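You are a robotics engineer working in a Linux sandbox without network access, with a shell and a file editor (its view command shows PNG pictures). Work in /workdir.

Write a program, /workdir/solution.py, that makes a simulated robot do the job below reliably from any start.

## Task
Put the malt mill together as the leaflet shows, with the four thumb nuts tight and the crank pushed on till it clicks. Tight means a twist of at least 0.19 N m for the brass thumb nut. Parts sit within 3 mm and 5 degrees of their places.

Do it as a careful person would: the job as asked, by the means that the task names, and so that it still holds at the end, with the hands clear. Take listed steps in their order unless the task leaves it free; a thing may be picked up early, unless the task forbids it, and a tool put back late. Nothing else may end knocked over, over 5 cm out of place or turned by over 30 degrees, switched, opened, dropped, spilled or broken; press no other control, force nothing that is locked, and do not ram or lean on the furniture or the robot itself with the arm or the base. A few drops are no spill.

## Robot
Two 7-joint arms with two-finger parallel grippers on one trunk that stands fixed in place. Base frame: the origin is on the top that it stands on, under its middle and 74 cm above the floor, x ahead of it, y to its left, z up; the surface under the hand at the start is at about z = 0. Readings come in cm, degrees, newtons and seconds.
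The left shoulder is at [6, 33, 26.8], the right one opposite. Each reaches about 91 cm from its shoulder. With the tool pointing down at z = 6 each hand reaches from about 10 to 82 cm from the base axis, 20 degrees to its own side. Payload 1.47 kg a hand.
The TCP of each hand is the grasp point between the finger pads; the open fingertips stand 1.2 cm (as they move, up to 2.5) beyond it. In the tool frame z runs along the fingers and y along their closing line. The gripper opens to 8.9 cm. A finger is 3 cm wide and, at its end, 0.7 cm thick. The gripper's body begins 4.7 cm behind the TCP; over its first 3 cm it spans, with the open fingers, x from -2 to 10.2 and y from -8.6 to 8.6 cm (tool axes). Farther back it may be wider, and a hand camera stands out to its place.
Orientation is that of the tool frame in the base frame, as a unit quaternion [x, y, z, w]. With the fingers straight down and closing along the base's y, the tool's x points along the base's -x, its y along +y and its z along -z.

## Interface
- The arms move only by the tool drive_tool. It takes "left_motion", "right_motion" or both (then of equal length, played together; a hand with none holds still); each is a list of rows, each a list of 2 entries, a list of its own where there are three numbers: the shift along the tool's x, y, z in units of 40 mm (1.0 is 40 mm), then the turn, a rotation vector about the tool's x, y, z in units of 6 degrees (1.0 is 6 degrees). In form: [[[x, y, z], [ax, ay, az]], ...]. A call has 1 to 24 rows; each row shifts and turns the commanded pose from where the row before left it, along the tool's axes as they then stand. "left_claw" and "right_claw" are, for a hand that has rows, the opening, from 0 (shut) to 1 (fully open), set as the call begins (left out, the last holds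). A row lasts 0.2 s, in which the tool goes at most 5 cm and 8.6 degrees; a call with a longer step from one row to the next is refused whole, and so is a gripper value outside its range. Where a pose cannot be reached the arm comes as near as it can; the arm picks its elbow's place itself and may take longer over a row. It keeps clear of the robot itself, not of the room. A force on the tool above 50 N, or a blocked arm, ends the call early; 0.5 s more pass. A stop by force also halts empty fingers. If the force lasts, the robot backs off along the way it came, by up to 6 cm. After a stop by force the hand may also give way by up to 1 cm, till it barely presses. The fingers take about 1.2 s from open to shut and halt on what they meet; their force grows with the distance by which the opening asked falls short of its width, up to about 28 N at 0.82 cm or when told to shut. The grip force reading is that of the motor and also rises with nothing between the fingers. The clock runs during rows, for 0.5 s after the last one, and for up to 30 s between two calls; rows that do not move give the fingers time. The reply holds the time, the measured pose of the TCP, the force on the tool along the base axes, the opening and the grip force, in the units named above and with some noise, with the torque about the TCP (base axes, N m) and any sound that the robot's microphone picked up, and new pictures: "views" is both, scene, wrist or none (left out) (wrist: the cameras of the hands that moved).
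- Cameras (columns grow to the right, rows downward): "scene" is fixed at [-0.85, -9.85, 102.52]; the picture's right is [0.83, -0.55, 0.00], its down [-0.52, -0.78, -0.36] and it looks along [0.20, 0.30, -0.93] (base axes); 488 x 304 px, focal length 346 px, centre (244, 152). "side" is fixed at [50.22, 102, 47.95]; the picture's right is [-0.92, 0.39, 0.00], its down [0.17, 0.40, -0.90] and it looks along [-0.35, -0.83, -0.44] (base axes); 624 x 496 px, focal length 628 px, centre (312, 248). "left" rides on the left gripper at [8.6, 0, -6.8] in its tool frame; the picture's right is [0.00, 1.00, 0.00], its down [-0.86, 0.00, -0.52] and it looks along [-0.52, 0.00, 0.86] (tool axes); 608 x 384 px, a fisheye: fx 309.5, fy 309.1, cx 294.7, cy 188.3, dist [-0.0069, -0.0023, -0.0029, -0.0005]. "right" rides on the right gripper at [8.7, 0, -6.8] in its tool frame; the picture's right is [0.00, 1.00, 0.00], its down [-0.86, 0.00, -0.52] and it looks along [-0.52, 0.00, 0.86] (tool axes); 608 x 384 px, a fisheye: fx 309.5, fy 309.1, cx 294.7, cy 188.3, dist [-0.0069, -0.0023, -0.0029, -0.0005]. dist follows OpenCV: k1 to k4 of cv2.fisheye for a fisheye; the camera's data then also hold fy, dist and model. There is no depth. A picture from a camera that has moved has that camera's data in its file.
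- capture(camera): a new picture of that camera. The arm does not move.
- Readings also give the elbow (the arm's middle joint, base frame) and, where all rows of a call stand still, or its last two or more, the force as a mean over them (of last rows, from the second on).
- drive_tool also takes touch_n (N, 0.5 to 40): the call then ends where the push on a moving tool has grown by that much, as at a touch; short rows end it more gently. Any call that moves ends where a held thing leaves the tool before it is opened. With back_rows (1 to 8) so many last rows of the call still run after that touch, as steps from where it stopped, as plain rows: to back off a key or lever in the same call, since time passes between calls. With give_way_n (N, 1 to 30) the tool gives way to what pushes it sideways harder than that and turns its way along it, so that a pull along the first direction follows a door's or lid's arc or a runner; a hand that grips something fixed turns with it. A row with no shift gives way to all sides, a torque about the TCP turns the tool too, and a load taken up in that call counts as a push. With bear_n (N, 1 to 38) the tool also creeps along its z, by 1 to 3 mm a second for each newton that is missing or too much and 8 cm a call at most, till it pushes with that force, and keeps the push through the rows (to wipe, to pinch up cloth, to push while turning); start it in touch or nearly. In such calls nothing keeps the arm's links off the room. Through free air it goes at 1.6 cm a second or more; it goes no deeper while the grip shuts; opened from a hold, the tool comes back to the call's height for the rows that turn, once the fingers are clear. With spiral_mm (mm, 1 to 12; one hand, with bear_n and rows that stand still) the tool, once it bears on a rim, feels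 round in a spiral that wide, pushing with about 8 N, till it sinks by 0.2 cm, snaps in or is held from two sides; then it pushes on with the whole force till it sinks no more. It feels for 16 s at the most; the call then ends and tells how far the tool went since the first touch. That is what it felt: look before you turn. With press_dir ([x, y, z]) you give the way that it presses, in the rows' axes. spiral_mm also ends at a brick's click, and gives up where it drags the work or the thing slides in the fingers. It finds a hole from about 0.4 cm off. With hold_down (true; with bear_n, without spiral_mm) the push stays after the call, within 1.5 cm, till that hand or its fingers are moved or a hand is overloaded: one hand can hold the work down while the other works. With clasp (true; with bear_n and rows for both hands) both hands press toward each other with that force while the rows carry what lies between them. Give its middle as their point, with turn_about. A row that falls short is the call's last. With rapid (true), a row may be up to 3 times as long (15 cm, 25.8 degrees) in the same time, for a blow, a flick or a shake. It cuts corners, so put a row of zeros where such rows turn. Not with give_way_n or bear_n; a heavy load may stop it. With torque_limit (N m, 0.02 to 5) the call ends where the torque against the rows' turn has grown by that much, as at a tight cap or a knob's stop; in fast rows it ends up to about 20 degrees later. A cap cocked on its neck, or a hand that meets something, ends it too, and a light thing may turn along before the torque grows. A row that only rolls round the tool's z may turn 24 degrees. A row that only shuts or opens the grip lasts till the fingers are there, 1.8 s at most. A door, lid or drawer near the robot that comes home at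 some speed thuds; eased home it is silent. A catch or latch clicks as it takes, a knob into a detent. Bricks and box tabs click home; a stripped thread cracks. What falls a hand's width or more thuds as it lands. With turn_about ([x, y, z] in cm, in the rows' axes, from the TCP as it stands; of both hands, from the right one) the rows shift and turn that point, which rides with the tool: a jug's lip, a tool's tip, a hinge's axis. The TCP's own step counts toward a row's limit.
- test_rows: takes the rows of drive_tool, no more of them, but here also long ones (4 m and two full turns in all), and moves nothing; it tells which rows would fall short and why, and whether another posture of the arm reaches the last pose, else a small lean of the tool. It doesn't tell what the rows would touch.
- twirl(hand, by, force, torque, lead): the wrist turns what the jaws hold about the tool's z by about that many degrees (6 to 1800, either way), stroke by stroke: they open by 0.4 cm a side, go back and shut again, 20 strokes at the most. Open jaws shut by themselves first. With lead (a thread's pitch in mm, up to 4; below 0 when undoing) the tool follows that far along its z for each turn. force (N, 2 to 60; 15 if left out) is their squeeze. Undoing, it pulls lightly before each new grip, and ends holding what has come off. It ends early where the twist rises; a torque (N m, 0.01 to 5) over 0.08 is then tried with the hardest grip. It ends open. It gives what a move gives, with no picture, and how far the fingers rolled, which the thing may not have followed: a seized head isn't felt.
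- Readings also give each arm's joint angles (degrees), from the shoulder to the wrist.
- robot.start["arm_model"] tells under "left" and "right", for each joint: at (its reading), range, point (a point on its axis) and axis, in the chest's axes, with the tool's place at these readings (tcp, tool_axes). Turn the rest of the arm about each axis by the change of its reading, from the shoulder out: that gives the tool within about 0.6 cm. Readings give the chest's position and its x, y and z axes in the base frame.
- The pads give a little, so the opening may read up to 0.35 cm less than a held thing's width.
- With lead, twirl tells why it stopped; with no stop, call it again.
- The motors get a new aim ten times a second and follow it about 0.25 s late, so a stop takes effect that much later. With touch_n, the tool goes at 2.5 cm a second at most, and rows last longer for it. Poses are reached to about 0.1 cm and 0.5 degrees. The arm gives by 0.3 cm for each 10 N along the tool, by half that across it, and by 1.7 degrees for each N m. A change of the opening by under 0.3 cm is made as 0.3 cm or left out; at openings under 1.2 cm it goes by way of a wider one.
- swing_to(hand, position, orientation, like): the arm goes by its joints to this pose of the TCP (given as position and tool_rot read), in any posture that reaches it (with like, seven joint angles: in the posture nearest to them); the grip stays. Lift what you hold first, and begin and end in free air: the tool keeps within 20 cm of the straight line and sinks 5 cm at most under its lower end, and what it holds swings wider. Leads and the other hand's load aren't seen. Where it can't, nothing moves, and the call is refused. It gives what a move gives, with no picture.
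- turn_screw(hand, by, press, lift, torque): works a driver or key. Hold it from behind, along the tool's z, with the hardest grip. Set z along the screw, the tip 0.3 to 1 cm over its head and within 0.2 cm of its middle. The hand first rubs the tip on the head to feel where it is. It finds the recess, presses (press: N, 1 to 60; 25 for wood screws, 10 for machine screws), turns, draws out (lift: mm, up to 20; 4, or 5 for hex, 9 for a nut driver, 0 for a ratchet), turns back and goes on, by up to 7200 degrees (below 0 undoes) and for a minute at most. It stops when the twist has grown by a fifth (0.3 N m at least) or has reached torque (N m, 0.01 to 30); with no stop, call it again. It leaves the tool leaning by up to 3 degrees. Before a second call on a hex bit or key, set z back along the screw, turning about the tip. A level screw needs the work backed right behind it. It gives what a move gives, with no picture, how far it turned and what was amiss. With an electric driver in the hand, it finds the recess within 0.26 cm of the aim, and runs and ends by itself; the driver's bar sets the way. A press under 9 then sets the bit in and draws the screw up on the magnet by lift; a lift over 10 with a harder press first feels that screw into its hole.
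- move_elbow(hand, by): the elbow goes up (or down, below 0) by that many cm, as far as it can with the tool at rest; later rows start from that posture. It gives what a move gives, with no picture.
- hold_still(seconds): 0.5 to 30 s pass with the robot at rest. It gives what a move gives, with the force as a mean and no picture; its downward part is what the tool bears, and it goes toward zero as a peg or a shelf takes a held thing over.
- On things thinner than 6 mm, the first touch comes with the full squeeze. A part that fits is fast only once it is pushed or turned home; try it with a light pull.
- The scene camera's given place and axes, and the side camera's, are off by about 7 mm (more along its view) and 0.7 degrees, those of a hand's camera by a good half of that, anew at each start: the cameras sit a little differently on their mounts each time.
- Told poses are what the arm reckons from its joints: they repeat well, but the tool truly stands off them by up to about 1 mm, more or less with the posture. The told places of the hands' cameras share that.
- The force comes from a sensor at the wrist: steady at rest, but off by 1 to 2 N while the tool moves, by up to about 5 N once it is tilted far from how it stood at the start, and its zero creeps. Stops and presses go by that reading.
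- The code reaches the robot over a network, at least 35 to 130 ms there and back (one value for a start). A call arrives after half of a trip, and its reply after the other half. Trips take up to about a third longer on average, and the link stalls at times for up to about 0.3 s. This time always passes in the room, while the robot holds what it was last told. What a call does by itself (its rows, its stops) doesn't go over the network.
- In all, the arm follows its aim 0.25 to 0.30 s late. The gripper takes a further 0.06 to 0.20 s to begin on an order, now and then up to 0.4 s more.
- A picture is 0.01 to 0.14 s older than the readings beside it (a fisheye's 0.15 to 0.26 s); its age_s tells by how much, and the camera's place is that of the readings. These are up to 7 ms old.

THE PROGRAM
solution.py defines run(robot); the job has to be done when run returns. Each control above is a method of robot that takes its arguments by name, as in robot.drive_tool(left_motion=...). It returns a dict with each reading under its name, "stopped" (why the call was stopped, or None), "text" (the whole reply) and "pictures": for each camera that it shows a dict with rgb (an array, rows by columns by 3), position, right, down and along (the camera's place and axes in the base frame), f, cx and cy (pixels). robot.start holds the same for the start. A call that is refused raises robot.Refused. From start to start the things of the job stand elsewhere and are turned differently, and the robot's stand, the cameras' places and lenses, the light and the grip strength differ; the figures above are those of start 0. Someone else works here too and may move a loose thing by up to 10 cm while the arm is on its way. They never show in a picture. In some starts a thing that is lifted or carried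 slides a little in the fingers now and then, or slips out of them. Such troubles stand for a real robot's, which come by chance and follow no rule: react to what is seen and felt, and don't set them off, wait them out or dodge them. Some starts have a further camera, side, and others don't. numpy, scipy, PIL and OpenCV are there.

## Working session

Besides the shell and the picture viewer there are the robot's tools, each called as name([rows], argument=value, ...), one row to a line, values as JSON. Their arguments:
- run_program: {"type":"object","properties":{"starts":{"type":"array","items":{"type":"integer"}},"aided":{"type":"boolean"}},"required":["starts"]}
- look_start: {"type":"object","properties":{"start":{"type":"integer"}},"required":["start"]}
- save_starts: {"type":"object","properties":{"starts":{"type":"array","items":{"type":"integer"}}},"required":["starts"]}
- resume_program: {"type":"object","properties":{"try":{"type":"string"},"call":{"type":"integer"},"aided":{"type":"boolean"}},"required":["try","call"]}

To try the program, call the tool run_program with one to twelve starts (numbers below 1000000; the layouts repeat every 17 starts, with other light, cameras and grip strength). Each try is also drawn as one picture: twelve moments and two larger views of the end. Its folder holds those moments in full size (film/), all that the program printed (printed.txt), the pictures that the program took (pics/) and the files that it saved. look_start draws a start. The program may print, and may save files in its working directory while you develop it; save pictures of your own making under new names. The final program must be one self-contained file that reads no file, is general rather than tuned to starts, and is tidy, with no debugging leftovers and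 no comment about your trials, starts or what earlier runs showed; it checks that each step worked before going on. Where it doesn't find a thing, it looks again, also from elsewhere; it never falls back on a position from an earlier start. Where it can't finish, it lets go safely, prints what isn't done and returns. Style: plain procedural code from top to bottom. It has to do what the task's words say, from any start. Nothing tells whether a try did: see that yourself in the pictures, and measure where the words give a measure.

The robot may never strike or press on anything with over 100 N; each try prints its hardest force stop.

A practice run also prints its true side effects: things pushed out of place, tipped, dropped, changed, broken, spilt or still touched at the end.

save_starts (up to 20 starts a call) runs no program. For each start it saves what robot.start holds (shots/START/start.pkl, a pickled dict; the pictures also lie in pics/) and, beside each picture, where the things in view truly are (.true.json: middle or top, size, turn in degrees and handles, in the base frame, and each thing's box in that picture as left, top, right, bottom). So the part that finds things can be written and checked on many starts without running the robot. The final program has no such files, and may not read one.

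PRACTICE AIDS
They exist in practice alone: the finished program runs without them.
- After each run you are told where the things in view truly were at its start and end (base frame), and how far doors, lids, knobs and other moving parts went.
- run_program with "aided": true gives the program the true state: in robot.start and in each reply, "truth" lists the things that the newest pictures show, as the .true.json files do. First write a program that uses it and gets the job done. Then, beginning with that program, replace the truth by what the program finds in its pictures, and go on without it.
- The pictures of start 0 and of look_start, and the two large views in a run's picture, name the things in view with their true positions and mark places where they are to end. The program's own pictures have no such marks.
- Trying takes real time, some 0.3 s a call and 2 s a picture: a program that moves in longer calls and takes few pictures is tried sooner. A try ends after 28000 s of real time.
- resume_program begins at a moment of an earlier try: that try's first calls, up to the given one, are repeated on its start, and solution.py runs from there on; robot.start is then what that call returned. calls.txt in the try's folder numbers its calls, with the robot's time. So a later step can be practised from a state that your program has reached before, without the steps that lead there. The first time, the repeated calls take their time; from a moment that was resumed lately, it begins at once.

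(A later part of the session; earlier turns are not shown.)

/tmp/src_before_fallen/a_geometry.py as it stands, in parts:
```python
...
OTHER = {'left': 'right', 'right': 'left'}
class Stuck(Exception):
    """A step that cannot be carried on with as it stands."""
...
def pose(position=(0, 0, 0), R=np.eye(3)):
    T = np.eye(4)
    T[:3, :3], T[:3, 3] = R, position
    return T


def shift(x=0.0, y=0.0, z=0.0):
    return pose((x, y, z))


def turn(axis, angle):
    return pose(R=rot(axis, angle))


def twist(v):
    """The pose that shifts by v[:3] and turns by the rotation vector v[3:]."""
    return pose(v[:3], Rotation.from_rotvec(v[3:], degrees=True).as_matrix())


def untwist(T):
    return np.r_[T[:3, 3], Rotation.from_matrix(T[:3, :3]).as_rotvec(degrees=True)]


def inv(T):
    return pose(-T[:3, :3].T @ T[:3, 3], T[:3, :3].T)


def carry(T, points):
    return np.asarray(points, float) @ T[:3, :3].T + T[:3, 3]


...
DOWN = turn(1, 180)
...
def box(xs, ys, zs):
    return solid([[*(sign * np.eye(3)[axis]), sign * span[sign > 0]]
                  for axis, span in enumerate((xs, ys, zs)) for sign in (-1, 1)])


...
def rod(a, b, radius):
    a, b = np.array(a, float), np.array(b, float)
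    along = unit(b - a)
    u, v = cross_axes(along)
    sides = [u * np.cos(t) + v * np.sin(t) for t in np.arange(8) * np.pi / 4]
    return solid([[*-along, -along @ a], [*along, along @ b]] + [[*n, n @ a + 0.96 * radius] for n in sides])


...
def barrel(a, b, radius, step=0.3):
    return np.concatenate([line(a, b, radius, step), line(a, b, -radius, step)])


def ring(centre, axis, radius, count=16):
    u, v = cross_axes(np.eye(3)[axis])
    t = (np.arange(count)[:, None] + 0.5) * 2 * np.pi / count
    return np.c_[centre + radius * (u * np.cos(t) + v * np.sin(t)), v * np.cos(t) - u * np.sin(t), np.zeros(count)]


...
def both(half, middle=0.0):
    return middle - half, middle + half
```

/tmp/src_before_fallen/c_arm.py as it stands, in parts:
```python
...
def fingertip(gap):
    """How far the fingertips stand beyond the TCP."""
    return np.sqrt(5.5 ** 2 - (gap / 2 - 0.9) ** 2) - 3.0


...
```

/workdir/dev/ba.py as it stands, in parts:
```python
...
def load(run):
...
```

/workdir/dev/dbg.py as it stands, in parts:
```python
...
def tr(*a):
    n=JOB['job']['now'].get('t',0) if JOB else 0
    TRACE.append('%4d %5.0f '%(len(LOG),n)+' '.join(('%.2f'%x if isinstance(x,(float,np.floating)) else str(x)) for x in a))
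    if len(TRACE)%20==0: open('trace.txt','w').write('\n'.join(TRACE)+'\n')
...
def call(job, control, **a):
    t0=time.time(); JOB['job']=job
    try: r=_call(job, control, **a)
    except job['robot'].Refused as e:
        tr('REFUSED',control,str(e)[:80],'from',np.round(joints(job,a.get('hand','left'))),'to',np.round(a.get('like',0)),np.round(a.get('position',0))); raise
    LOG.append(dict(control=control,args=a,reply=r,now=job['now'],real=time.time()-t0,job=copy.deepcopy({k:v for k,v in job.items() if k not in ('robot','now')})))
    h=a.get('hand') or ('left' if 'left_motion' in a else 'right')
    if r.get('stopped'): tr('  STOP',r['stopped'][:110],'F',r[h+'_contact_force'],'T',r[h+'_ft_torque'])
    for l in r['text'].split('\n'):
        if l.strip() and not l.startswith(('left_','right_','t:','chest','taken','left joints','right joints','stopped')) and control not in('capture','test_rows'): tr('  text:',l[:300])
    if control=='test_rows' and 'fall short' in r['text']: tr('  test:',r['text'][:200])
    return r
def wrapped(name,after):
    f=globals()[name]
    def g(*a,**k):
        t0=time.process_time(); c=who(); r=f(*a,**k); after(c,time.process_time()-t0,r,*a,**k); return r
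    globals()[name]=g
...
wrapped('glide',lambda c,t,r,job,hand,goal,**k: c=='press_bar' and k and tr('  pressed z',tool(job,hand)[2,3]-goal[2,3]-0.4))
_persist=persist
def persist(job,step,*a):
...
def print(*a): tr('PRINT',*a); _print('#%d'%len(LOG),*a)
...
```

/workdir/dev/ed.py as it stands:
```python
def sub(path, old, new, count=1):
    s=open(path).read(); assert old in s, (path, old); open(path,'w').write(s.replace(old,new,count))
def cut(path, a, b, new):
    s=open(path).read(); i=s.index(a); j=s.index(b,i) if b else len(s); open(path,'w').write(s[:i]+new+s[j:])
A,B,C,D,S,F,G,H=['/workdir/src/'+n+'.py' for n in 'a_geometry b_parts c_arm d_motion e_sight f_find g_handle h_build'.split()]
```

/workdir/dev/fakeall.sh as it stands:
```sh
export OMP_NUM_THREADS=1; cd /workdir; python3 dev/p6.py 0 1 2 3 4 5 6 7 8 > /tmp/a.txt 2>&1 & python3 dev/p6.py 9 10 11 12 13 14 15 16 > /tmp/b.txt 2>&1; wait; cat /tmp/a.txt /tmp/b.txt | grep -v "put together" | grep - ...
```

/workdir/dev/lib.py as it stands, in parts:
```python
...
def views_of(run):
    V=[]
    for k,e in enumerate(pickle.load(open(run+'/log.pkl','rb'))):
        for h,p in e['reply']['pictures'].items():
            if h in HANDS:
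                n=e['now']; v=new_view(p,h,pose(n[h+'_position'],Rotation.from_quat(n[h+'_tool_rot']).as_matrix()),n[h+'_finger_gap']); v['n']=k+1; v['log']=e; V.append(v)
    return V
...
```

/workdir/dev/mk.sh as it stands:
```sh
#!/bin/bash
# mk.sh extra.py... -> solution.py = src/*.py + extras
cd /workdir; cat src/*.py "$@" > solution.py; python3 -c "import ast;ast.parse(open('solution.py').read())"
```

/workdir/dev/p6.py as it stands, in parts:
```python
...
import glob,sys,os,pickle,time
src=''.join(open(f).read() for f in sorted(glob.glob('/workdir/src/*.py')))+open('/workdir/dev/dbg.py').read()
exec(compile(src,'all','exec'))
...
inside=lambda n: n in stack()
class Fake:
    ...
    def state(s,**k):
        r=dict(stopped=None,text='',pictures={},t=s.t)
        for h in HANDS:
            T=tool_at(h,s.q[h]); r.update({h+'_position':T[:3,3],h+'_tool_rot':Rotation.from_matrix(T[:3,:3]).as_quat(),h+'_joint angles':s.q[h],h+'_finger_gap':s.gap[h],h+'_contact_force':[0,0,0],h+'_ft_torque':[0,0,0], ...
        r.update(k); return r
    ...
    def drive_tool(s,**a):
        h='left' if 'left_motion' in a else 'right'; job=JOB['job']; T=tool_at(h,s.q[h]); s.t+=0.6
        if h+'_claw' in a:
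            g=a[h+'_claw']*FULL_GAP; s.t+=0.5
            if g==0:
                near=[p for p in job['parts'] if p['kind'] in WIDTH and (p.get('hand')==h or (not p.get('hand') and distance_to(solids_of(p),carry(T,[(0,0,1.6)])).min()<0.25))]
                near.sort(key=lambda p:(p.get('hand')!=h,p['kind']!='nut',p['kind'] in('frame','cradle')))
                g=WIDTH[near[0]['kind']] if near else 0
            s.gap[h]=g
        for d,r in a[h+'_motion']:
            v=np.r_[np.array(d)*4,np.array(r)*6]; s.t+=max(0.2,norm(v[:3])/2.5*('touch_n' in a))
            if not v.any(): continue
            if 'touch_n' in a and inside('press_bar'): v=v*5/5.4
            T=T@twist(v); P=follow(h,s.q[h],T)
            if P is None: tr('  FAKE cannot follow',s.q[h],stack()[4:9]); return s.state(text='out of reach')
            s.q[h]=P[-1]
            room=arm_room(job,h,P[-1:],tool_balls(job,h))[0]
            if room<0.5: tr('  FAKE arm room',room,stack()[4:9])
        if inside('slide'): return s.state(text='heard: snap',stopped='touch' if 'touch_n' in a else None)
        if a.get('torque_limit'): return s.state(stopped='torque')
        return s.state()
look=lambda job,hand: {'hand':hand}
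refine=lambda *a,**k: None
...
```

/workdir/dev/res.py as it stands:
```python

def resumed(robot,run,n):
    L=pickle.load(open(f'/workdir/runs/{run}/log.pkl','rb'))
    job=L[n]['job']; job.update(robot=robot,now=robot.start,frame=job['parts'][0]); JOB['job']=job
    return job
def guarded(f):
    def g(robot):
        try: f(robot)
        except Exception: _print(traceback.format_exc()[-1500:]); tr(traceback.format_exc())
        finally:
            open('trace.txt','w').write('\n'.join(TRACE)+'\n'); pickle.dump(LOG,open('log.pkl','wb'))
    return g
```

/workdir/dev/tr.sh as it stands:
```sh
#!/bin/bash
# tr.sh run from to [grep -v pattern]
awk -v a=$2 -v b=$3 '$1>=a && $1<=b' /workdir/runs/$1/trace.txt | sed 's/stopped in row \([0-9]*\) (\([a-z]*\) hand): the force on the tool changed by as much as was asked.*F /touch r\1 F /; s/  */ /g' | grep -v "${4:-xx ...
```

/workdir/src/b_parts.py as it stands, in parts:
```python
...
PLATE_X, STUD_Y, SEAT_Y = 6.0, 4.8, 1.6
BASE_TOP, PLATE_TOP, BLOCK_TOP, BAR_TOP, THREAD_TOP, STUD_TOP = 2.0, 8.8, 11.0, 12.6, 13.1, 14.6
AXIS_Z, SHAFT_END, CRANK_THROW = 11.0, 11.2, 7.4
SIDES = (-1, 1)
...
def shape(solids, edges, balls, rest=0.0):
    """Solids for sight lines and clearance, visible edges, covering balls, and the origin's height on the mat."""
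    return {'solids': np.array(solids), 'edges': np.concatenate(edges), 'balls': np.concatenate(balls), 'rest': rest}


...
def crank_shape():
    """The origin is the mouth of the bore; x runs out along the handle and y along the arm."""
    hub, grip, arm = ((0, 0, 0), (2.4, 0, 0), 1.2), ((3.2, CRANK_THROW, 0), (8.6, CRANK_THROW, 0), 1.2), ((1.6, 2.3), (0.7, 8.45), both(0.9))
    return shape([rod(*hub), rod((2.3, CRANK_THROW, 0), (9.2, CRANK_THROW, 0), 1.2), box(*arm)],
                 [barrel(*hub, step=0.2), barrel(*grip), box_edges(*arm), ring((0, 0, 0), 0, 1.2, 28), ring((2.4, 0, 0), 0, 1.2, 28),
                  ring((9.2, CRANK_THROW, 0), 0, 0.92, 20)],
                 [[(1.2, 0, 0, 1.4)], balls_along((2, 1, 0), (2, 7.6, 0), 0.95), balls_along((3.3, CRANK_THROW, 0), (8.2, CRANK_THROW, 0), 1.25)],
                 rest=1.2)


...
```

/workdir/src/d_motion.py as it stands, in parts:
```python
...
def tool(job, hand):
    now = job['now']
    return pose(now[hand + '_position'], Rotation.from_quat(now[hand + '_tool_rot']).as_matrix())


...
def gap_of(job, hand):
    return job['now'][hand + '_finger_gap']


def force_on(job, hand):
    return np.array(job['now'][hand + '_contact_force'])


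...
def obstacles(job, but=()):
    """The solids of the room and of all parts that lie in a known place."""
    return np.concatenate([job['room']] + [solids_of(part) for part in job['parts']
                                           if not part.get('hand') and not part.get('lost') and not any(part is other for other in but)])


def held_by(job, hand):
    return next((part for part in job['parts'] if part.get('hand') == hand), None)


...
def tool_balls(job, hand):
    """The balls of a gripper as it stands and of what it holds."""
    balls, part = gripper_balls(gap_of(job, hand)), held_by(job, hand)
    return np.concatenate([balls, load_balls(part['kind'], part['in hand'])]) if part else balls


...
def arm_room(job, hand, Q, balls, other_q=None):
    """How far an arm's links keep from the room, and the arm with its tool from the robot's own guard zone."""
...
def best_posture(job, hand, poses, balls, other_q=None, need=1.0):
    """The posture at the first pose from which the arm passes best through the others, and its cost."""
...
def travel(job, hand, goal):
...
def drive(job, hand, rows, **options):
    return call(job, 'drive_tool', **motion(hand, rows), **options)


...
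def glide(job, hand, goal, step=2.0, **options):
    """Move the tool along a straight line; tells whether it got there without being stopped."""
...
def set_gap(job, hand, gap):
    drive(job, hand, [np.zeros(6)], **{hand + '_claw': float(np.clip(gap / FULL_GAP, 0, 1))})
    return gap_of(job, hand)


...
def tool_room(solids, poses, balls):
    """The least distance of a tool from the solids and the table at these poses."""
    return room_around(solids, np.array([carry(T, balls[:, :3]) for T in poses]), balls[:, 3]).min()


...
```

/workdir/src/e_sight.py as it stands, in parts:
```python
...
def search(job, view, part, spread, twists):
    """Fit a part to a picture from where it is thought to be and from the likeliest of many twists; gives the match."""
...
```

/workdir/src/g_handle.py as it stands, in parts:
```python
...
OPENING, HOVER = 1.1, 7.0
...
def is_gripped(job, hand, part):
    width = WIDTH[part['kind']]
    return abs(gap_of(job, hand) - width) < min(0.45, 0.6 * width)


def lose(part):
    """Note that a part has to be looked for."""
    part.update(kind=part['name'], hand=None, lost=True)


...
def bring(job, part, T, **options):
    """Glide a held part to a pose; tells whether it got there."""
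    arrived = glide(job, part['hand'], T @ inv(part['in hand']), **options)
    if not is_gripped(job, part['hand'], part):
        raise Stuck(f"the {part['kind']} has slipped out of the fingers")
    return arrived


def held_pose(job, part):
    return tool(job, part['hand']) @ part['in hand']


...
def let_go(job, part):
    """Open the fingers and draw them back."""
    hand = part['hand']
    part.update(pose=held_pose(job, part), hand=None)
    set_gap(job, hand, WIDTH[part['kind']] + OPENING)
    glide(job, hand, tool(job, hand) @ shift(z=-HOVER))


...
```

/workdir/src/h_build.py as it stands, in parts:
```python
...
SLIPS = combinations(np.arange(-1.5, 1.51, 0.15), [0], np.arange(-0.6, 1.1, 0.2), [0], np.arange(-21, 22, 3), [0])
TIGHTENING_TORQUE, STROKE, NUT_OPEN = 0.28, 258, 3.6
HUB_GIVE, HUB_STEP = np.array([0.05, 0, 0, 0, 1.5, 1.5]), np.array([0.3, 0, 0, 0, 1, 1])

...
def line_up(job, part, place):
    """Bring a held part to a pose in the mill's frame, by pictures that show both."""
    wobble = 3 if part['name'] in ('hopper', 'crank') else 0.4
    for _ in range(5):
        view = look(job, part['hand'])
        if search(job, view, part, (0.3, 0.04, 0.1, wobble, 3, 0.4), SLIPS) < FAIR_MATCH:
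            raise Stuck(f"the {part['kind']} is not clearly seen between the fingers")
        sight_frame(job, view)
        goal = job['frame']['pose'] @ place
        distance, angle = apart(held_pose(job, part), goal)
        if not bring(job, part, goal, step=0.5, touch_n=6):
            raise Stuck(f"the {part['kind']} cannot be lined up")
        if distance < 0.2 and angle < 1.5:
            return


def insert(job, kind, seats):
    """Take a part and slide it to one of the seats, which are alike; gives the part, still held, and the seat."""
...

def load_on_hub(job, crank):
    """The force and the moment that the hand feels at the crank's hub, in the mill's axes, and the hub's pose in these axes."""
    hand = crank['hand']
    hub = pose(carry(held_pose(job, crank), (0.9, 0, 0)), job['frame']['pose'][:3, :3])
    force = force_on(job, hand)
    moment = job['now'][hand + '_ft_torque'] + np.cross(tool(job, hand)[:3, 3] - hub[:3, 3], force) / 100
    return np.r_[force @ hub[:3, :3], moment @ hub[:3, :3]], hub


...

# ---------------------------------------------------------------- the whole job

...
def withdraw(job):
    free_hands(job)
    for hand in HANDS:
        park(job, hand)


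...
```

View /workdir/v/a.png

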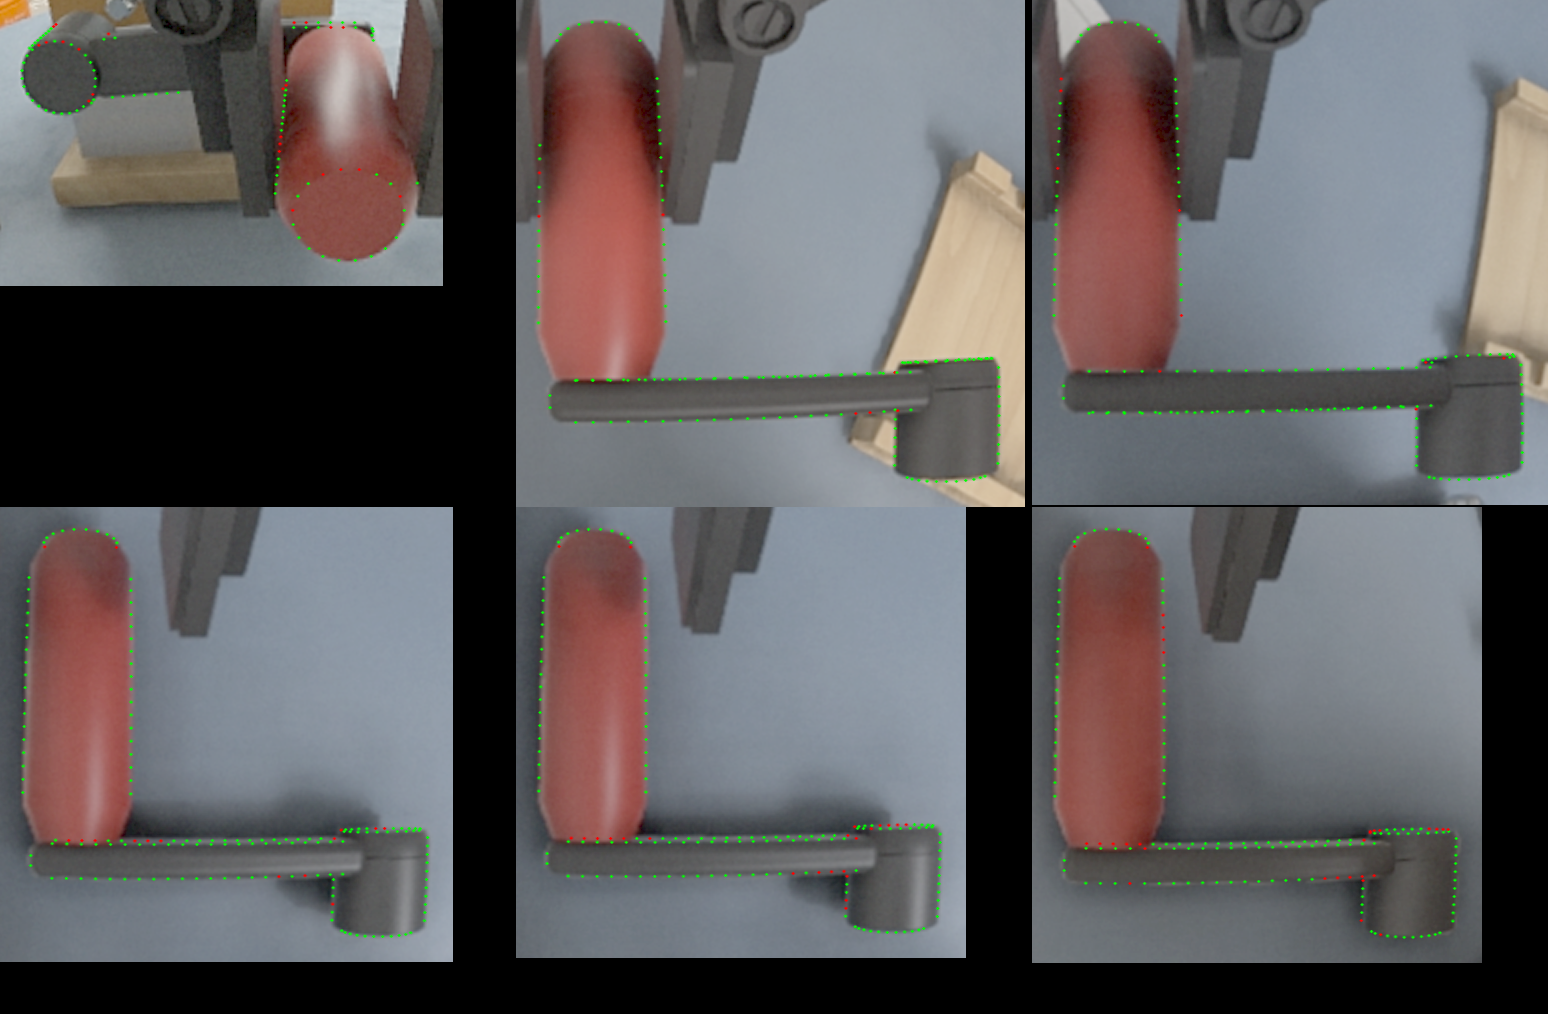

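```bash
cd /workdir; python3 - <<'EOF'
exec(open('dev/ed.py').read())
cut(B,'''    hub, grip, arm = ((0, 0, 0), (2.4, 0, 0), 1.2)''','''                 [[(1.2, 0, 0, 1.4)]''','''    hub, grip = ((0.05, 0, 0), (2.33, 0, 0), 1.19), ((3.1, CRANK_THROW, 0), (8.6, CRANK_THROW, 0), 1.21)
    rails = ([barrel((x, 1.2, z), (x, 8.05, z), 0.155) for x in (1.59, 2.03) for z in both(0.7)]
             + [barrel((x, 8.2, -0.7), (x, 8.2, 0.7), 0.155) for x in (1.59, 2.03)])
    return shape([rod(*hub), rod((2.6, CRANK_THROW, 0), (8.9, CRANK_THROW, 0), 1.21), box((1.43, 2.19), (0.7, 8.36), both(0.85))],
                 [barrel(*hub, step=0.2), barrel(*grip), *rails, ring((0, 0, 0), 0, 1.09, 28), ring((2.38, 0, 0), 0, 1.09, 28),
                  ring((9.26, CRANK_THROW, 0), 0, 0.89, 20)],
''')
EOF
cat > dev/k2.py <<'EOF'
exec(open('/workdir/dev/lib.py').read())
for run in ('019_start121','019_start122','019_start124','019_start125','020_start124'):
    V=views_of('/workdir/runs/'+run); L=pickle.load(open(f'/workdir/runs/{run}/log.pkl','rb')); last=-9
    for v in V:
        if v['n']>=len(L): continue
        job=L[v['n']-1]['job']; part=held_by(job,v['hand'])
        if not part or part['name']!='crank': continue
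        if v['n']-last>2: G=part['in hand']; print()
        else: part['in hand']=prev
        last=v['n']
        s=search(job,v,part,(0.3,0.04,0.1,3,3,0.4),SLIPS); prev=part['in hand']
        print(run[-3:],v['n'],'%.2f'%s,untwist(inv(G)@prev).round(2),'tilt %.0f'%np.degrees(np.arccos(-G[2,2])),end=' | ')
EOF
python3 dev/k2.py
```

```text
121 543 0.72 [ 0.06 -0.02 -0.03  0.02 -1.12 -0.01] tilt 15 | 121 545 0.75 [ 0.1  -0.01  0.    0.56 -0.63 -0.05] tilt 15 | 121 547 0.73 [ 0.1  -0.   -0.    0.47 -0.7  -0.08] tilt 15 | 
122 495 0.80 [-0.   -0.04  0.06 -0.08 -0.34 -0.  ] tilt 15 | 122 497 0.76 [ 0.02 -0.03  0.06 -0.21 -0.59 -0.12] tilt 15 | 
122 530 0.76 [ 0.12 -0.04  0.1   0.1  -0.1   0.08] tilt 15 | 122 532 0.74 [ 0.15 -0.04  0.11  0.36  0.04  0.01] tilt 15 | 
122 565 0.85 [ 0.16  0.06  0.07 -1.47 -0.72 -0.26] tilt 25 | 122 567 0.90 [ 0.16  0.07  0.09 -2.08 -0.96 -0.33] tilt 25 | 
122 604 0.88 [ 0.15 -0.02 -0.02 -0.81 -0.72  0.45] tilt 25 | 122 606 0.89 [ 0.15 -0.02 -0.02 -0.81 -0.67  0.41] tilt 25 | 
122 650 0.77 [ 0.2  -0.05  0.18  0.07 -0.11  0.1 ] tilt 15 | 122 652 0.75 [ 0.25 -0.03  0.18  0.05 -0.42 -0.09] tilt 15 | 122 654 0.75 [ 0.26 -0.03  0.19  0.01 -0.47 -0.13] tilt 15 | 
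124 512 0.84 [ 0.23  0.01  0.   -1.81 -1.11  0.12] tilt 25 | 124 514 0.84 [ 0.23  0.02  0.03 -2.32 -1.2   0.06] tilt 25 | 124 516 0.85 [ 0.24  0.02  0.02 -2.54 -1.4   0.07] tilt 25 | 
124 555 0.76 [ 0.   -0.03  0.1   0.29  0.09  0.1 ] tilt 15 | 124 557 0.69 [ 0.04 -0.02  0.1   0.06 -0.22  0.07] tilt 15 | 
124 591 0.82 [ 0.12  0.03  0.1  -1.64 -0.78 -0.13] tilt 25 | 124 593 0.86 [ 0.12  0.05  0.13 -2.23 -0.9  -0.16] tilt 25 | 124 595 0.86 [ 0.12  0.05  0.13 -2.52 -1.12 -0.16] tilt 25 | 
124 631 0.85 [ 0.14  0.01 -0.03 -1.12 -1.14  0.04] tilt 25 | 124 633 0.85 [ 0.14  0.02 -0.   -1.37 -1.13 -0.03] tilt 25 | 124 635 0.86 [ 0.14  0.02 -0.   -1.5  -1.2  -0.02] tilt 25 | 124 637 0.86 [ 0.14  0.03  0.   -1.57 -1.21 -0.02] tilt 25 | 
124 675 0.84 [ 0.1   0.05  0.03 -1.09 -0.83 -0.25] tilt 25 | 124 677 0.87 [ 0.1   0.06  0.04 -1.68 -1.05 -0.29] tilt 25 | 124 679 0.87 [ 0.1   0.06  0.05 -1.91 -1.17 -0.3 ] tilt 25 | 
124 715 0.86 [ 0.15  0.03 -0.   -1.08 -1.06 -0.07] tilt 25 | 124 717 0.86 [ 0.15  0.04  0.02 -1.55 -1.11 -0.15] tilt 25 | 124 719 0.85 [ 0.16  0.04  0.01 -1.84 -1.37 -0.11] tilt 25 | 
125 504 0.74 [ 0.02 -0.15  0.06 -0.48 -0.51  0.01] tilt 15 | 125 506 0.72 [ 0.04 -0.13  0.08 -0.23 -0.43 -0.19] tilt 15 | 125 508 0.73 [ 0.05 -0.13  0.07 -0.21 -0.48 -0.19] tilt 15 | 
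125 545 0.74 [-0.04 -0.15  0.14 -0.78 -0.36  0.05] tilt 15 | 125 547 0.74 [-0.01 -0.15  0.15 -0.61 -0.29 -0.08] tilt 15 | 125 549 0.71 [ 0.   -0.15  0.15 -0.62 -0.41 -0.11] tilt 15 | 
125 588 0.73 [ 0.07 -0.03  0.2  -0.98 -0.87  0.09] tilt 15 | 125 590 0.76 [ 0.11 -0.    0.24 -0.16 -0.37 -0.14] tilt 15 | 125 592 0.78 [ 0.14  0.01  0.24 -0.13 -0.5  -0.23] tilt 15 | 
124 13 0.84 [ 0.18  0.01  0.05 -1.58 -1.04  0.08] tilt 25 | 124 15 0.84 [ 0.17  0.03  0.08 -1.99 -1.03 -0.02] tilt 25 | 124 17 0.84 [ 0.18  0.03  0.08 -2.26 -1.22  0.02] tilt 25 | 
```

```bash
cd /workdir; python3 - <<'EOF'
exec(open('dev/ed.py').read())
cut(H,'def load_on_hub(job, crank):','# ---------------------------------------------------------------- the whole job','''def hold_mill(job, hand):
    """Press the shut fingers on the frame's base so that the mill stands fast, if the arm can get there."""
    set_gap(job, hand, 0)
    balls, solids, choices = tool_balls(job, hand), obstacles(job), []
    for (x, y, outward), lean, roll in itertools.product(HOLDS, (25, 35, 50), range(0, 360, 90)):
        T = job['frame']['pose'] @ shift(x, y, BASE_TOP + 1.8) @ turn(2, outward) @ turn(1, lean) @ DOWN @ turn(2, roll) @ shift(z=-fingertip(0))
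        way = [T @ shift(z=-HOVER), T, shift(z=-0.5) @ T]
        if tool_room(solids, way, balls) > 0.2:
            choices.append((*best_posture(job, hand, way, balls), T))
    posture, _, T = min(choices, key=lambda choice: choice[1], default=[None] * 3)
    if posture is not None:
        travel(job, hand, posture)
        if glide(job, hand, T, step=0.5, touch_n=6):
            drive(job, hand, [np.zeros(6)] * 12, bear_n=18, press_dir=(-T[2, :3]).tolist(), hold_down=True)


def load_on_hub(job, crank):
    """The force and moment that the crank meets at its hub, in the mill's axes, and the hub's pose in these axes."""
    hand = crank['hand']
    hub = pose(carry(held_pose(job, crank), (0.9, 0, 0)), job['frame']['pose'][:3, :3])
    force, torque = [np.subtract(job['now'][hand + key], crank['unloaded'][hand + key]) for key in ('_contact_force', '_ft_torque')]
    moment = torque + np.cross(tool(job, hand)[:3, 3] - hub[:3, 3], force) / 100
    return np.r_[force @ hub[:3, :3], moment @ hub[:3, :3]], hub


def bear_on_hub(job, crank, pushes):
    """Step towards each push along the shaft, giving way to what would cock the hub; stops at a click and tells of it."""
    for push in pushes:
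        load, hub = load_on_hub(job, crank)
        step = np.clip((load - np.eye(6)[0] * push) * HUB_GIVE, -HUB_STEP, HUB_STEP)
        seen = inv(tool(job, crank['hand'])) @ hub
        if 'snap' in drive(job, crank['hand'], [untwist(seen @ twist(step) @ inv(seen))])['text']:
            return True
    return False


def mount_crank(job):
    """Push the crank onto the drive shaft until it clicks, and try it with a light pull."""
    crank, seat = insert(job, 'crank', [shift(9.4, -SEAT_Y, AXIS_Z)])
    helper = OTHER[crank['hand']]
    clicked = bear_on_hub(job, crank, np.linspace(8, 21, 12))
    if not clicked:
        hold_mill(job, helper)
        clicked = bear_on_hub(job, crank, np.linspace(22, 36, 14))
    bear_on_hub(job, crank, [-4] * 12)
    if not clicked or load_on_hub(job, crank)[0][0] > -2:
        bring(job, crank, shift(*4 * job['frame']['pose'][:3, 0]) @ held_pose(job, crank), step=0.4)
        raise Stuck('the crank has not clicked home')
    let_go(job, crank)
    crank.update(on=job['frame'], seat=seat @ turn(0, -90 if crank['kind'] == 'crank' else 90))


''')
sub(H,"HUB_GIVE, HUB_STEP = np.array([0.05,","HOLDS = [(x, 6.4 * side, 90 * side + aside) for x in (-3, 0, 3) for side in SIDES for aside in (-25, 25)] + [(-7.7, y, 180) for y in (-5, 5)]\nHUB_GIVE, HUB_STEP = np.array([0.06,")
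sub(H,"""        if distance < 0.2 and angle < 1.5:
            return
""","""        part['unloaded'] = job['now']
        if distance < 0.2 and angle < 1.5:
            return
""")
s=open('dev/p6.py').read()
s=s.replace("if inside('slide'): return s.state(text='heard: snap',stopped='touch' if 'touch_n' in a else None)","""if a.get('hold_down'): s.held=True; tr('  HELD',carry(inv(job['frame']['pose']),T[:3,3]),T[:3,2],h,'room',arm_room(job,h,s.q[h][None],tool_balls(job,h)))
        if inside('bear_on_hub') and getattr(s,'held',0): return s.state(text='heard: snap')""")
s=s.replace("look=lambda","load_on_hub=lambda job,crank: (np.array([-4.0 if sys._getframe(1).f_code.co_name=='mount_crank' else sys._getframe(1).f_locals['push'],0,0,0,0,0]),np.eye(4))\nlook=lambda")
open('dev/p6.py','w').write(s)
s=open('dev/dbg.py').read()
s=s.replace("_persist=persist","wrapped('load_on_hub',lambda c,t,r,job,crank: tr('  load',r[0],carry(inv(job['frame']['pose']),r[1][:3,3]),gap_of(job,crank['hand'])))\nwrapped('hold_mill',lambda c,t,r,job,hand: tr('  hold',hand,force_on(job,hand),carry(inv(job['frame']['pose']),tool(job,hand)[:3,3]),'%.1fs'%t))\n_persist=persist")
s=s.replace("job=copy.deepcopy({k:v for k,v in job.items() if k not in ('robot','now')})","job=copy.deepcopy({k:v for k,v in job.items() if k not in ('robot','now')})")
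open('dev/dbg.py','w').write(s)
EOF
cat dev/fakeall.sh; (dev/fakeall.sh > /tmp/fake.out 2>&1 &) 
cat > dev/e1.py <<'EOF'

@guarded
def run(robot):
    job=resumed(robot,'019_start124',499)
    crank, seat = insert(job, 'crank', [shift(9.4, -SEAT_Y, AXIS_Z)])
    hold_mill(job,OTHER[crank['hand']])
    global HUB_GIVE
    for k in range(4):
        HUB_GIVE=np.array([0.06,0,0,0,1.5,1.5])*(1 if k%2==0 else np.eye(6)[0])
        tr('clicked',bear_on_hub(job, crank, np.linspace(8, 36, 28)), force_on(job,OTHER[crank['hand']]))
        bear_on_hub(job, crank, [-4] * 12)
        tr('pulled')
        if k==3: break
        for p in range(6,34,2):
            bear_on_hub(job, crank, [-p])
            if 'pop' in job['now']['text']: break
        HUB_GIVE=np.array([0.06,0,0,0,1.5,1.5])
        bear_on_hub(job, crank, [2,2,2,2,4,4,4,4])
        tr('again')
    let_go(job,crank); withdraw(job)
EOF
dev/mk.sh dev/dbg.py dev/res.py dev/e1.py
```

```text
export OMP_NUM_THREADS=1; cd /workdir; python3 dev/p6.py 0 1 2 3 4 5 6 7 8 > /tmp/a.txt 2>&1 & python3 dev/p6.py 9 10 11 12 13 14 15 16 > /tmp/b.txt 2>&1; wait; cat /tmp/a.txt /tmp/b.txt | grep -v "put together" | grep -v "^  File" | cut -c1-130 | sed 's/^#[0-9]* //' | uniq -c
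```

resume_program(try="019_start124", call=499)

```text
start 124: the program ran to its end; ended at 1301 s after 205 calls; force stops 0; side effects: none; picture: runs/021_start124/film.png
truly, at the start (base frame, cm): mill frame middle [25.4, 13.3, 7.3], turned -174.0 degrees; bronze bearing block middle [29.3, 29.8, 1.1], turned -5.0 degrees; black bearing bar middle [42.1, 17.8, 1.4], turned -171.0 degrees; bronze bearing block middle [33.5, 39.9, 1.1], turned -89.0 degrees; black bearing bar middle [41.8, 51.5, 1.4], turned -1.0 degrees; long drive roller middle [21.0, -9.4, 2.2], turned -167.0 degrees; short idler roller middle [27.6, -6.7, 2.2], turned -167.0 degrees; grain hopper middle [29.0, 54.1, 5.0], turned -118.0 degrees; brass thumb nut middle [20.3, 35.4, 0.9], turned -107.0 degrees; brass thumb nut middle [12.3, 19.7, 0.9], turned -63.0 degrees; brass thumb nut middle [40.7, 6.7, 0.9], turned 168.0 degrees; brass thumb nut middle [7.7, -0.3, 0.9], turned -142.0 degrees; red handled crank middle [40.0, -3.0, 1.2], turned 4.0 degrees; mill leaflet middle [56.5, 15.9, 13.3], turned -90.0 degrees; red banded airlock middle [42.2, 68.5, 5.5], turned 90.0 degrees; white airlock bell middle [34.7, 68.5, 2.1], turned 90.0 degrees
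truly, at the end (base frame, cm): mill frame middle [28.0, 16.1, 7.3], turned -59.0 degrees; bronze bearing block middle [24.9, 21.3, 9.9], turned 121.0 degrees; black bearing bar middle [24.9, 21.3, 12.4], turned 121.0 degrees; bronze bearing block middle [31.1, 10.9, 9.9], turned -59.0 degrees; black bearing bar middle [31.1, 11.0, 12.4], turned -59.0 degrees; long drive roller middle [27.1, 14.4, 11.0], turned 31.0 degrees; short idler roller middle [29.3, 17.0, 11.0], turned -149.0 degrees; grain hopper middle [28.0, 16.0, 17.6], turned -59.0 degrees; brass thumb nut middle [26.9, 8.5, 13.4], turned 171.0 degrees; brass thumb nut middle [35.2, 13.4, 13.4], turned 97.0 degrees; brass thumb nut middle [20.8, 18.8, 13.4], turned -155.0 degrees; brass thumb nut middle [29.1, 23.7, 13.4], turned -103.0 degrees; red handled crank middle [34.8, 3.9, 2.2], turned -97.0 degrees; red bung middle [20.7, 75.5, 1.6], turned 90.0 degrees; yellow bung middle [20.7, 68.5, 1.6], turned 90.0 degrees; yellow dust cap middle [28.0, 75.5, 0.6], turned 90.0 degrees
```

```bash
cd /workdir; cat /tmp/fake.out; dev/tr.sh 021_start124 10 230 | cut -c1-110 | awk '/load/{n++; if(n%2&&!prev) next} {prev=!/load/; print}' | sed 's/ load//'
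```

```text
bash: line 234: dev/fakeall.sh: Permission denied
 10 1107 took crank right 2.40 28.60
 13 1110 search crank 0.86 [-0.08 0.06 0. 1.16 -0.72 0.47]
 13 1110 match sight_frame frame 0.66 94 [28.03 16.04 -0. ] -59.5
 15 1114 search crank 0.87 [-0.09 0.08 0.02 1.59 -0.81 0.7 ]
 15 1114 match sight_frame frame 0.78 286 [28.03 16.03 0.02] -59.4
 17 1117 STOP touch r8 F [1.3, 0.9, 0.4] T [-0.16, 0.11, 0.01]
 17 1117 inserted [ 0.4 -0. -0.02 0.17 -0.1 0.26] F [-0.11 1.58 0.4 ] T [-0.16, 0.11, 0.01]
 22 1131 hold left [-4.6 1.3 20. ] [-2.39 7.73 4.89] 1.3s
 22 1131 [ 0.14 0.04 0.9 0.08 -0.04 -0.05] [10.75 -1.61 10.99] 2.40
 23 1132 [ 2.41 1.13 1.29 0.09 -0.19 -0.06] [10.67 -1.63 10.99] 2.40
 25 1134 [ 6.35 0.32 0.89 0. -0.09 -0.23] [10.29 -1.64 10.98] 2.40
 27 1135 [11.43 1.26 0.58 -0.01 0.06 -0.34] [10.17 -1.54 10.96] 2.40
 29 1137 [12.97 2.09 0.57 -0.02 0.1 -0.16] [10.09 -1.51 10.95] 2.44
 31 1139 [15.25 2.02 1.47 -0. 0.04 -0.24] [ 9.96 -1.44 10.99] 2.48
 33 1141 [16.58 3.09 1.76 0.03 -0.02 -0.25] [ 9.84 -1.34 11. ] 2.48
 35 1142 [18.65 5.01 1.75 -0.02 0.03 -0.24] [ 9.69 -1.27 11.03] 2.56
 37 1144 text: heard: snap
 37 1144 clicked True [-3.2 2.6 19.1]
 37 1144 [19.79 6.54 1.35 -0.01 0.12 -0.13] [ 9.38 -1.08 11.08] 2.60
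 39 1146 [12.08 7.85 1.05 0.05 -0.03 0.3 ] [ 9.4 -1.12 11.07] 2.60
 41 1148 [ 5.62 7.14 1.37 0.01 -0.02 0.49] [ 9.55 -1.28 11.08] 2.52
 43 1150 [ 0.62 4.98 1.88 0.01 -0.11 0.51] [ 9.81 -1.47 11.15] 2.44
 45 1151 [-1.53 3.7 0.69 0.01 0.15 0.38] [ 9.95 -1.56 11.11] 2.40
 47 1153 [-3.62 1.34 1.7 0.02 0.06 0.07] [10.05 -1.6 11.07] 2.40
 49 1155 pulled
 49 1155 [-3.24 1. 1.8 0.01 0.04 0.04] [10.11 -1.62 11.06] 2.40
 51 1157 [-7.12 0.73 1.11 0.07 -0.19 0.19] [10.47 -1.64 11.11] 2.40
 53 1158 [-10.11 1.57 0.91 0.08 -0.06 0.34] [10.52 -1.68 11.12] 2.40
 55 1160 [-14.1 0.91 0.52 0.06 0. 0.39] [10.66 -1.77 11.07] 2.44
 57 1162 [-17.49 -0.11 0.53 0.06 -0.06 0.53] [10.8 -1.87 11.08] 2.48
 59 1164 text: heard: pop
 59 1164 [ 0.57 -0.22 0.2 0.05 0.05 -0.07] [12.84 -1.61 10.99] 2.40
 61 1166 [ 0.19 0.12 -0. -0.01 0.03 -0.01] [12.56 -1.63 10.99] 2.40
 63 1167 [ 0.5 0.05 -0. 0. 0.08 -0.05] [12.39 -1.66 10.96] 2.40
 65 1169 [ 0.36 0.6 0.4 0.01 0.01 -0.02] [12.08 -1.65 10.95] 2.40
 67 1171 again
 67 1171 [ 0.36 -0.56 0. 0.1 0.04 -0.1 ] [11.53 -1.65 10.93] 2.40
 69 1173 [ 1.83 1.13 0.29 0. -0.06 -0.09] [11.07 -1.6 10.99] 2.40
 71 1175 [ 6.07 0.25 0.49 0.03 0.03 -0.43] [10.64 -1.54 10.93] 2.40
 73 1176 [ 9.18 1.76 -2.62 -0.08 0.15 -0.43] [10.34 -1.5 10.78] 2.40
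 75 1178 [13.87 0.86 -1.23 0.05 0.17 -0.72] [10.23 -1.42 10.79] 2.40
 77 1180 [17.08 -0.58 -0.33 0.08 0.15 -1.01] [10.16 -1.39 10.83] 2.40
 79 1182 [19.42 -1.15 -0.03 0.07 0.12 -1.17] [10.12 -1.36 10.81] 2.40
 81 1184 [20.97 -1.48 0.07 0.09 0.11 -1.3 ] [10.12 -1.36 10.82] 2.44
 83 1185 [23.24 -0.39 -0.24 0.02 0.14 -1.43] [10.08 -1.35 10.81] 2.44
 85 1187 [25.8 -0.97 0.06 0.05 0.1 -1.6 ] [10.05 -1.34 10.81] 2.44
 86 1188 text: heard: snap
 86 1188 clicked True [-2.8 2.3 18.9]
 86 1188 [24.39 1.37 -0.94 -0.09 0.03 -1.32] [10.02 -1.33 10.79] 2.44
 87 1189 [22.04 -0.26 -0.24 0.02 -0. -1.34] [10. -1.32 10.8 ] 2.44
 89 1191 [14.16 1.15 -1.23 0.03 -0.06 -0.84] [10.06 -1.37 10.81] 2.40
 91 1192 [ 8.17 2.02 -1.52 0.06 -0.03 -0.62] [10.13 -1.43 10.84] 2.40
 93 1194 [ 2.03 1.47 -1.61 0.04 0.01 -0.51] [10.21 -1.49 10.91] 2.40
 95 1196 [-2.75 0.46 -1.1 0.06 0.03 -0.41] [10.28 -1.55 10.94] 2.44
 97 1198 [-3.65 0.3 0.21 0.06 -0.06 -0.37] [10.46 -1.55 10.95] 2.44
 98 1199 pulled
 98 1199 [-3.29 0.32 0.4 0.04 -0.05 -0.38] [10.49 -1.56 10.98] 2.44
 99 1200 [-3.59 0.03 -0.69 0.03 0.04 -0.39] [10.71 -1.58 10.98] 2.44
 101 1201 [-8.49 -0.79 -0.58 -0. -0.01 -0.15] [10.77 -1.65 11.02] 2.44
 103 1203 [-11.68 -2.27 0.63 0.05 -0.03 0.03] [11. -1.78 11.03] 2.48
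 105 1205 [-16.79 -0.88 -0.77 -0.07 0.07 0.59] [11.09 -1.93 11.11] 2.52
 107 1207 text: heard: pop
 107 1207 [-0.15 -0.26 0.2 0.06 -0.05 -0.02] [12.88 -1.58 11.03] 2.40
 109 1208 [ 0.17 -0.1 0.2 0.04 0. -0.03] [12.59 -1.64 11.05] 2.40
 111 1210 [ 0. 0. 0.1 0.01 -0.02 0. ] [12.38 -1.61 10.97] 2.40
 113 1212 [-0.22 0.02 0. -0.01 -0.04 0.02] [11.84 -1.65 10.99] 2.40
 115 1214 again
 115 1214 [-0.05 -0.09 0. 0.01 -0.02 -0.01] [11.24 -1.54 10.95] 2.40
 117 1216 [ 2.76 -0.24 0.4 0.06 -0.06 -0.2 ] [10.82 -1.55 10.98] 2.40
 119 1218 [ 7.49 0.68 -0.51 -0.01 0.06 -0.41] [10.65 -1.51 10.9 ] 2.40
 121 1219 [10.4 0.69 -2.12 0.02 0.09 -0.39] [10.32 -1.44 10.86] 2.40
 123 1221 [13.18 1.26 -1.93 0.02 0.11 -0.39] [10.1 -1.4 10.84] 2.44
 125 1223 [15.21 2.15 -1.63 -0.05 0.05 -0.38] [ 9.96 -1.38 10.88] 2.48
 127 1225 [16.21 4.24 -0.04 -0.01 0.05 -0.36] [ 9.6 -1.14 11.03] 2.52
 128 1226 text: heard: snap
 128 1226 clicked True [-2.2 0.6 18.3]
 128 1226 [18.44 5.25 1.15 -0. 0.02 -0.4 ] [ 9.39 -1.04 11.13] 2.56
 129 1226 [15.75 4.05 0.66 -0.06 0.04 -0.38] [ 9.48 -1.09 11.08] 2.52
 131 1228 [ 9.3 4.14 -0.03 0.05 0.01 -0. ] [ 9.57 -1.21 11.05] 2.48
 133 1230 [ 2.4 4.85 0.18 0.06 -0.02 0.4 ] [ 9.63 -1.28 11.15] 2.48
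 135 1232 [-3.68 4.39 0.99 0.02 -0.09 0.6 ] [ 9.86 -1.46 11.15] 2.44
 137 1234 [-2.61 1.09 2.4 0.01 -0.1 0.3 ] [ 9.98 -1.54 11.13] 2.40
 139 1235 [-2.86 0.07 1. 0.04 -0.09 0.01] [10.29 -1.62 11.09] 2.40
 140 1236 pulled
 140 1236 [-3.53 0.12 1.11 0.03 0.04 0.17] [10.29 -1.61 11.08] 2.40
 141 1237 [-3.11 -0.94 1.11 -0.02 -0.01 0.19] [10.48 -1.58 11.05] 2.40
 143 1239 [-9.45 -0.46 -0.38 0.02 -0.05 0.35] [10.58 -1.65 11.08] 2.40
 145 1241 [-11.53 -1.43 0.42 0.04 -0.02 0.33] [10.7 -1.73 11.05] 2.40
 147 1243 [-16.65 -3.4 0.94 0.08 0.01 0.51] [10.9 -1.87 11.05] 2.44
 149 1244 [-18.13 -5.3 1.95 0.08 -0.09 0.58] [11.16 -2.03 11.06] 2.48
 150 1245 text: heard: pop
 150 1245 [-1.19 0.35 -0.2 -0.08 -0.15 0.12] [12.87 -1.53 11.08] 2.40
 151 1246 [-0.03 0.14 0.3 -0. -0.04 0.01] [12.71 -1.57 11.03] 2.40
 153 1248 [-0.05 -0.09 0. 0.02 -0. -0.01] [12.47 -1.59 10.99] 2.40
 155 1250 [-0.21 0.24 -0.1 0.01 -0.02 0.01] [12.13 -1.6 11. ] 2.40
 157 1252 [ 0.19 0.12 0.1 -0.01 0.02 -0.02] [11.63 -1.57 11.03] 2.40
 158 1252 again
 158 1252 [ 0.41 0.1 -0.3 -0.02 0.01 0. ] [11.47 -1.59 11.04] 2.40
 159 1253 [ 2.9 -0.2 0.4 0.01 -0.05 -0.19] [11.33 -1.57 11.05] 2.40
 161 1255 [ 6.51 -1.18 0.29 0.04 -0.03 -0.39] [10.94 -1.54 10.99] 2.40
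 163 1257 [10.11 -0.99 -1.31 -0.01 0.06 -0.55] [10.79 -1.44 10.95] 2.36
 165 1259 [12.7 0.26 -1.62 -0.01 0.11 -0.61] [10.64 -1.38 10.92] 2.40
 167 1260 [15.21 0.18 -1.73 -0.02 0.12 -0.78] [10.55 -1.33 10.9 ] 2.40
 169 1262 [17.64 0.95 -1.83 -0.03 0.11 -0.92] [10.45 -1.31 10.92] 2.44
 171 1264 [18.9 0.32 -1.33 -0.01 0.04 -1.04] [10.38 -1.25 10.9 ] 2.44
 173 1266 [20.82 0.23 -1.34 -0. 0.03 -1.19] [10.29 -1.19 10.92] 2.44
 175 1267 [24.58 -0.48 -0.84 -0.06 0.03 -1.52] [10.2 -1.15 10.93] 2.48
 177 1269 [22.81 -0.13 0.96 0.02 -0.06 -1.53] [ 9.8 -1.15 11.04] 2.44
 179 1271 [25.95 -0.71 1.06 -0.01 -0.1 -1.84] [ 9.46 -1.08 11.03] 2.48
 181 1273 [24.32 -2.87 2.37 0.04 -0.25 -1.87] [ 8.81 -1.16 11.07] 2.44
 183 1274 [20.36 -4.47 3.28 0.13 -0.35 -1.81] [ 7.9 -1.32 11.15] 2.28
 185 1276 STOP stopped in row 1 (right hand): the held thing left the tool; the commanded pose is now the meas
 185 1276 [-0.37 -0.24 1.1 0.1 -0.09 -0. ] [ 5.8 -1.6 11.2] 0.00
 186 1277 clicked False [-2.2 1.6 18.6]
 186 1277 [-0.26 0.16 1. 0.02 -0.06 0.03] [ 5.49 -1.63 11.17] 0.00
 187 1278 [ 0.05 0.09 0.9 0.03 -0. 0. ] [ 5.74 -1.61 11.16] 0.00
 189 1280 [ 0.17 -0.1 1.1 0.08 0. -0.04] [ 6.17 -1.6 11.17] 0.00
 191 1282 [ 0.16 -0.32 1.1 0.11 -0. -0.06] [ 6.68 -1.58 11.19] 0.00
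 193 1283 [-0.22 0.02 0.9 0.04 -0.04 -0. ] [ 7.18 -1.57 11.2 ] 0.00
 195 1285 [-0.17 0.11 1.2 0.05 -0.07 0.01] [ 7.6 -1.55 11.15] 0.00
 197 1287 [ 0.21 -0.23 1.2 0.1 -0.01 -0.06] [ 8.11 -1.52 11.15] 0.00
 198 1288 pulled
```

```bash
cd /workdir; chmod +x dev/fakeall.sh; sed -i '1i #!/bin/bash' dev/fakeall.sh; python3 - <<'EOF'
exec(open('dev/ed.py').read())
cut(H,'''    posture, _, T = min(choices, key=lambda choice: choice[1], default''','def load_on_hub','''    posture, _, T = min(choices, key=lambda choice: choice[1], default=[None] * 3)
    if posture is None:
        raise Stuck(f'the {hand} arm cannot hold the mill')
    travel(job, hand, posture)
    glide(job, hand, T, step=0.5, touch_n=6)
    drive(job, hand, [np.zeros(6)] * 12, bear_n=18, press_dir=(-T[2, :3]).tolist(), hold_down=True)


''')
sub(H,"so that the mill stands fast, if the arm can get there.","so that the mill stands fast.")
sub(H,"""        load, hub = load_on_hub(job, crank)
        step =""","""        check_grip(job, crank)
        load, hub = load_on_hub(job, crank)
        step =""")
cut(H,"    clicked = bear_on_hub(job, crank, np.linspace(8, 21, 12))","        bring(job, crank, shift(*4","""    try:
        hold_mill(job, helper)
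    except Stuck as mishap:
        print('Mishap:', mishap)
    clicked = bear_on_hub(job, crank, np.linspace(8, 29, 24))
    bear_on_hub(job, crank, [-4] * 12)
    glide(job, helper, tool(job, helper) @ shift(z=-HOVER))
    if not clicked or load_on_hub(job, crank)[0][0] > -2:
""")
sub(G,'''def lose(part):''','''def check_grip(job, part):
    if not is_gripped(job, part['hand'], part):
        raise Stuck(f"the {part['kind']} has slipped out of the fingers")


def lose(part):''')
sub(G,'''    if not is_gripped(job, part['hand'], part):
        raise Stuck(f"the {part['kind']} has slipped out of the fingers")
    return arrived''','''    check_grip(job, part)
    return arrived''')
EOF
sed -i "s/if inside('bear_on_hub') and getattr(s,'held',0)/if inside('bear_on_hub')/" dev/p6.py
(dev/fakeall.sh > /tmp/fake.out 2>&1 &) 
cat > dev/e2.py <<'EOF'

_tighten=tighten
def tighten(job,spot):
    global TIGHTENING_TORQUE
    import os
    TIGHTENING_TORQUE=0.45 if os.getcwd().endswith('126') and spot==(-6.0,4.8) else 0.28
    _tighten(job,spot)
EOF
dev/mk.sh dev/dbg.py dev/e2.py
```

```text
(no output)
```

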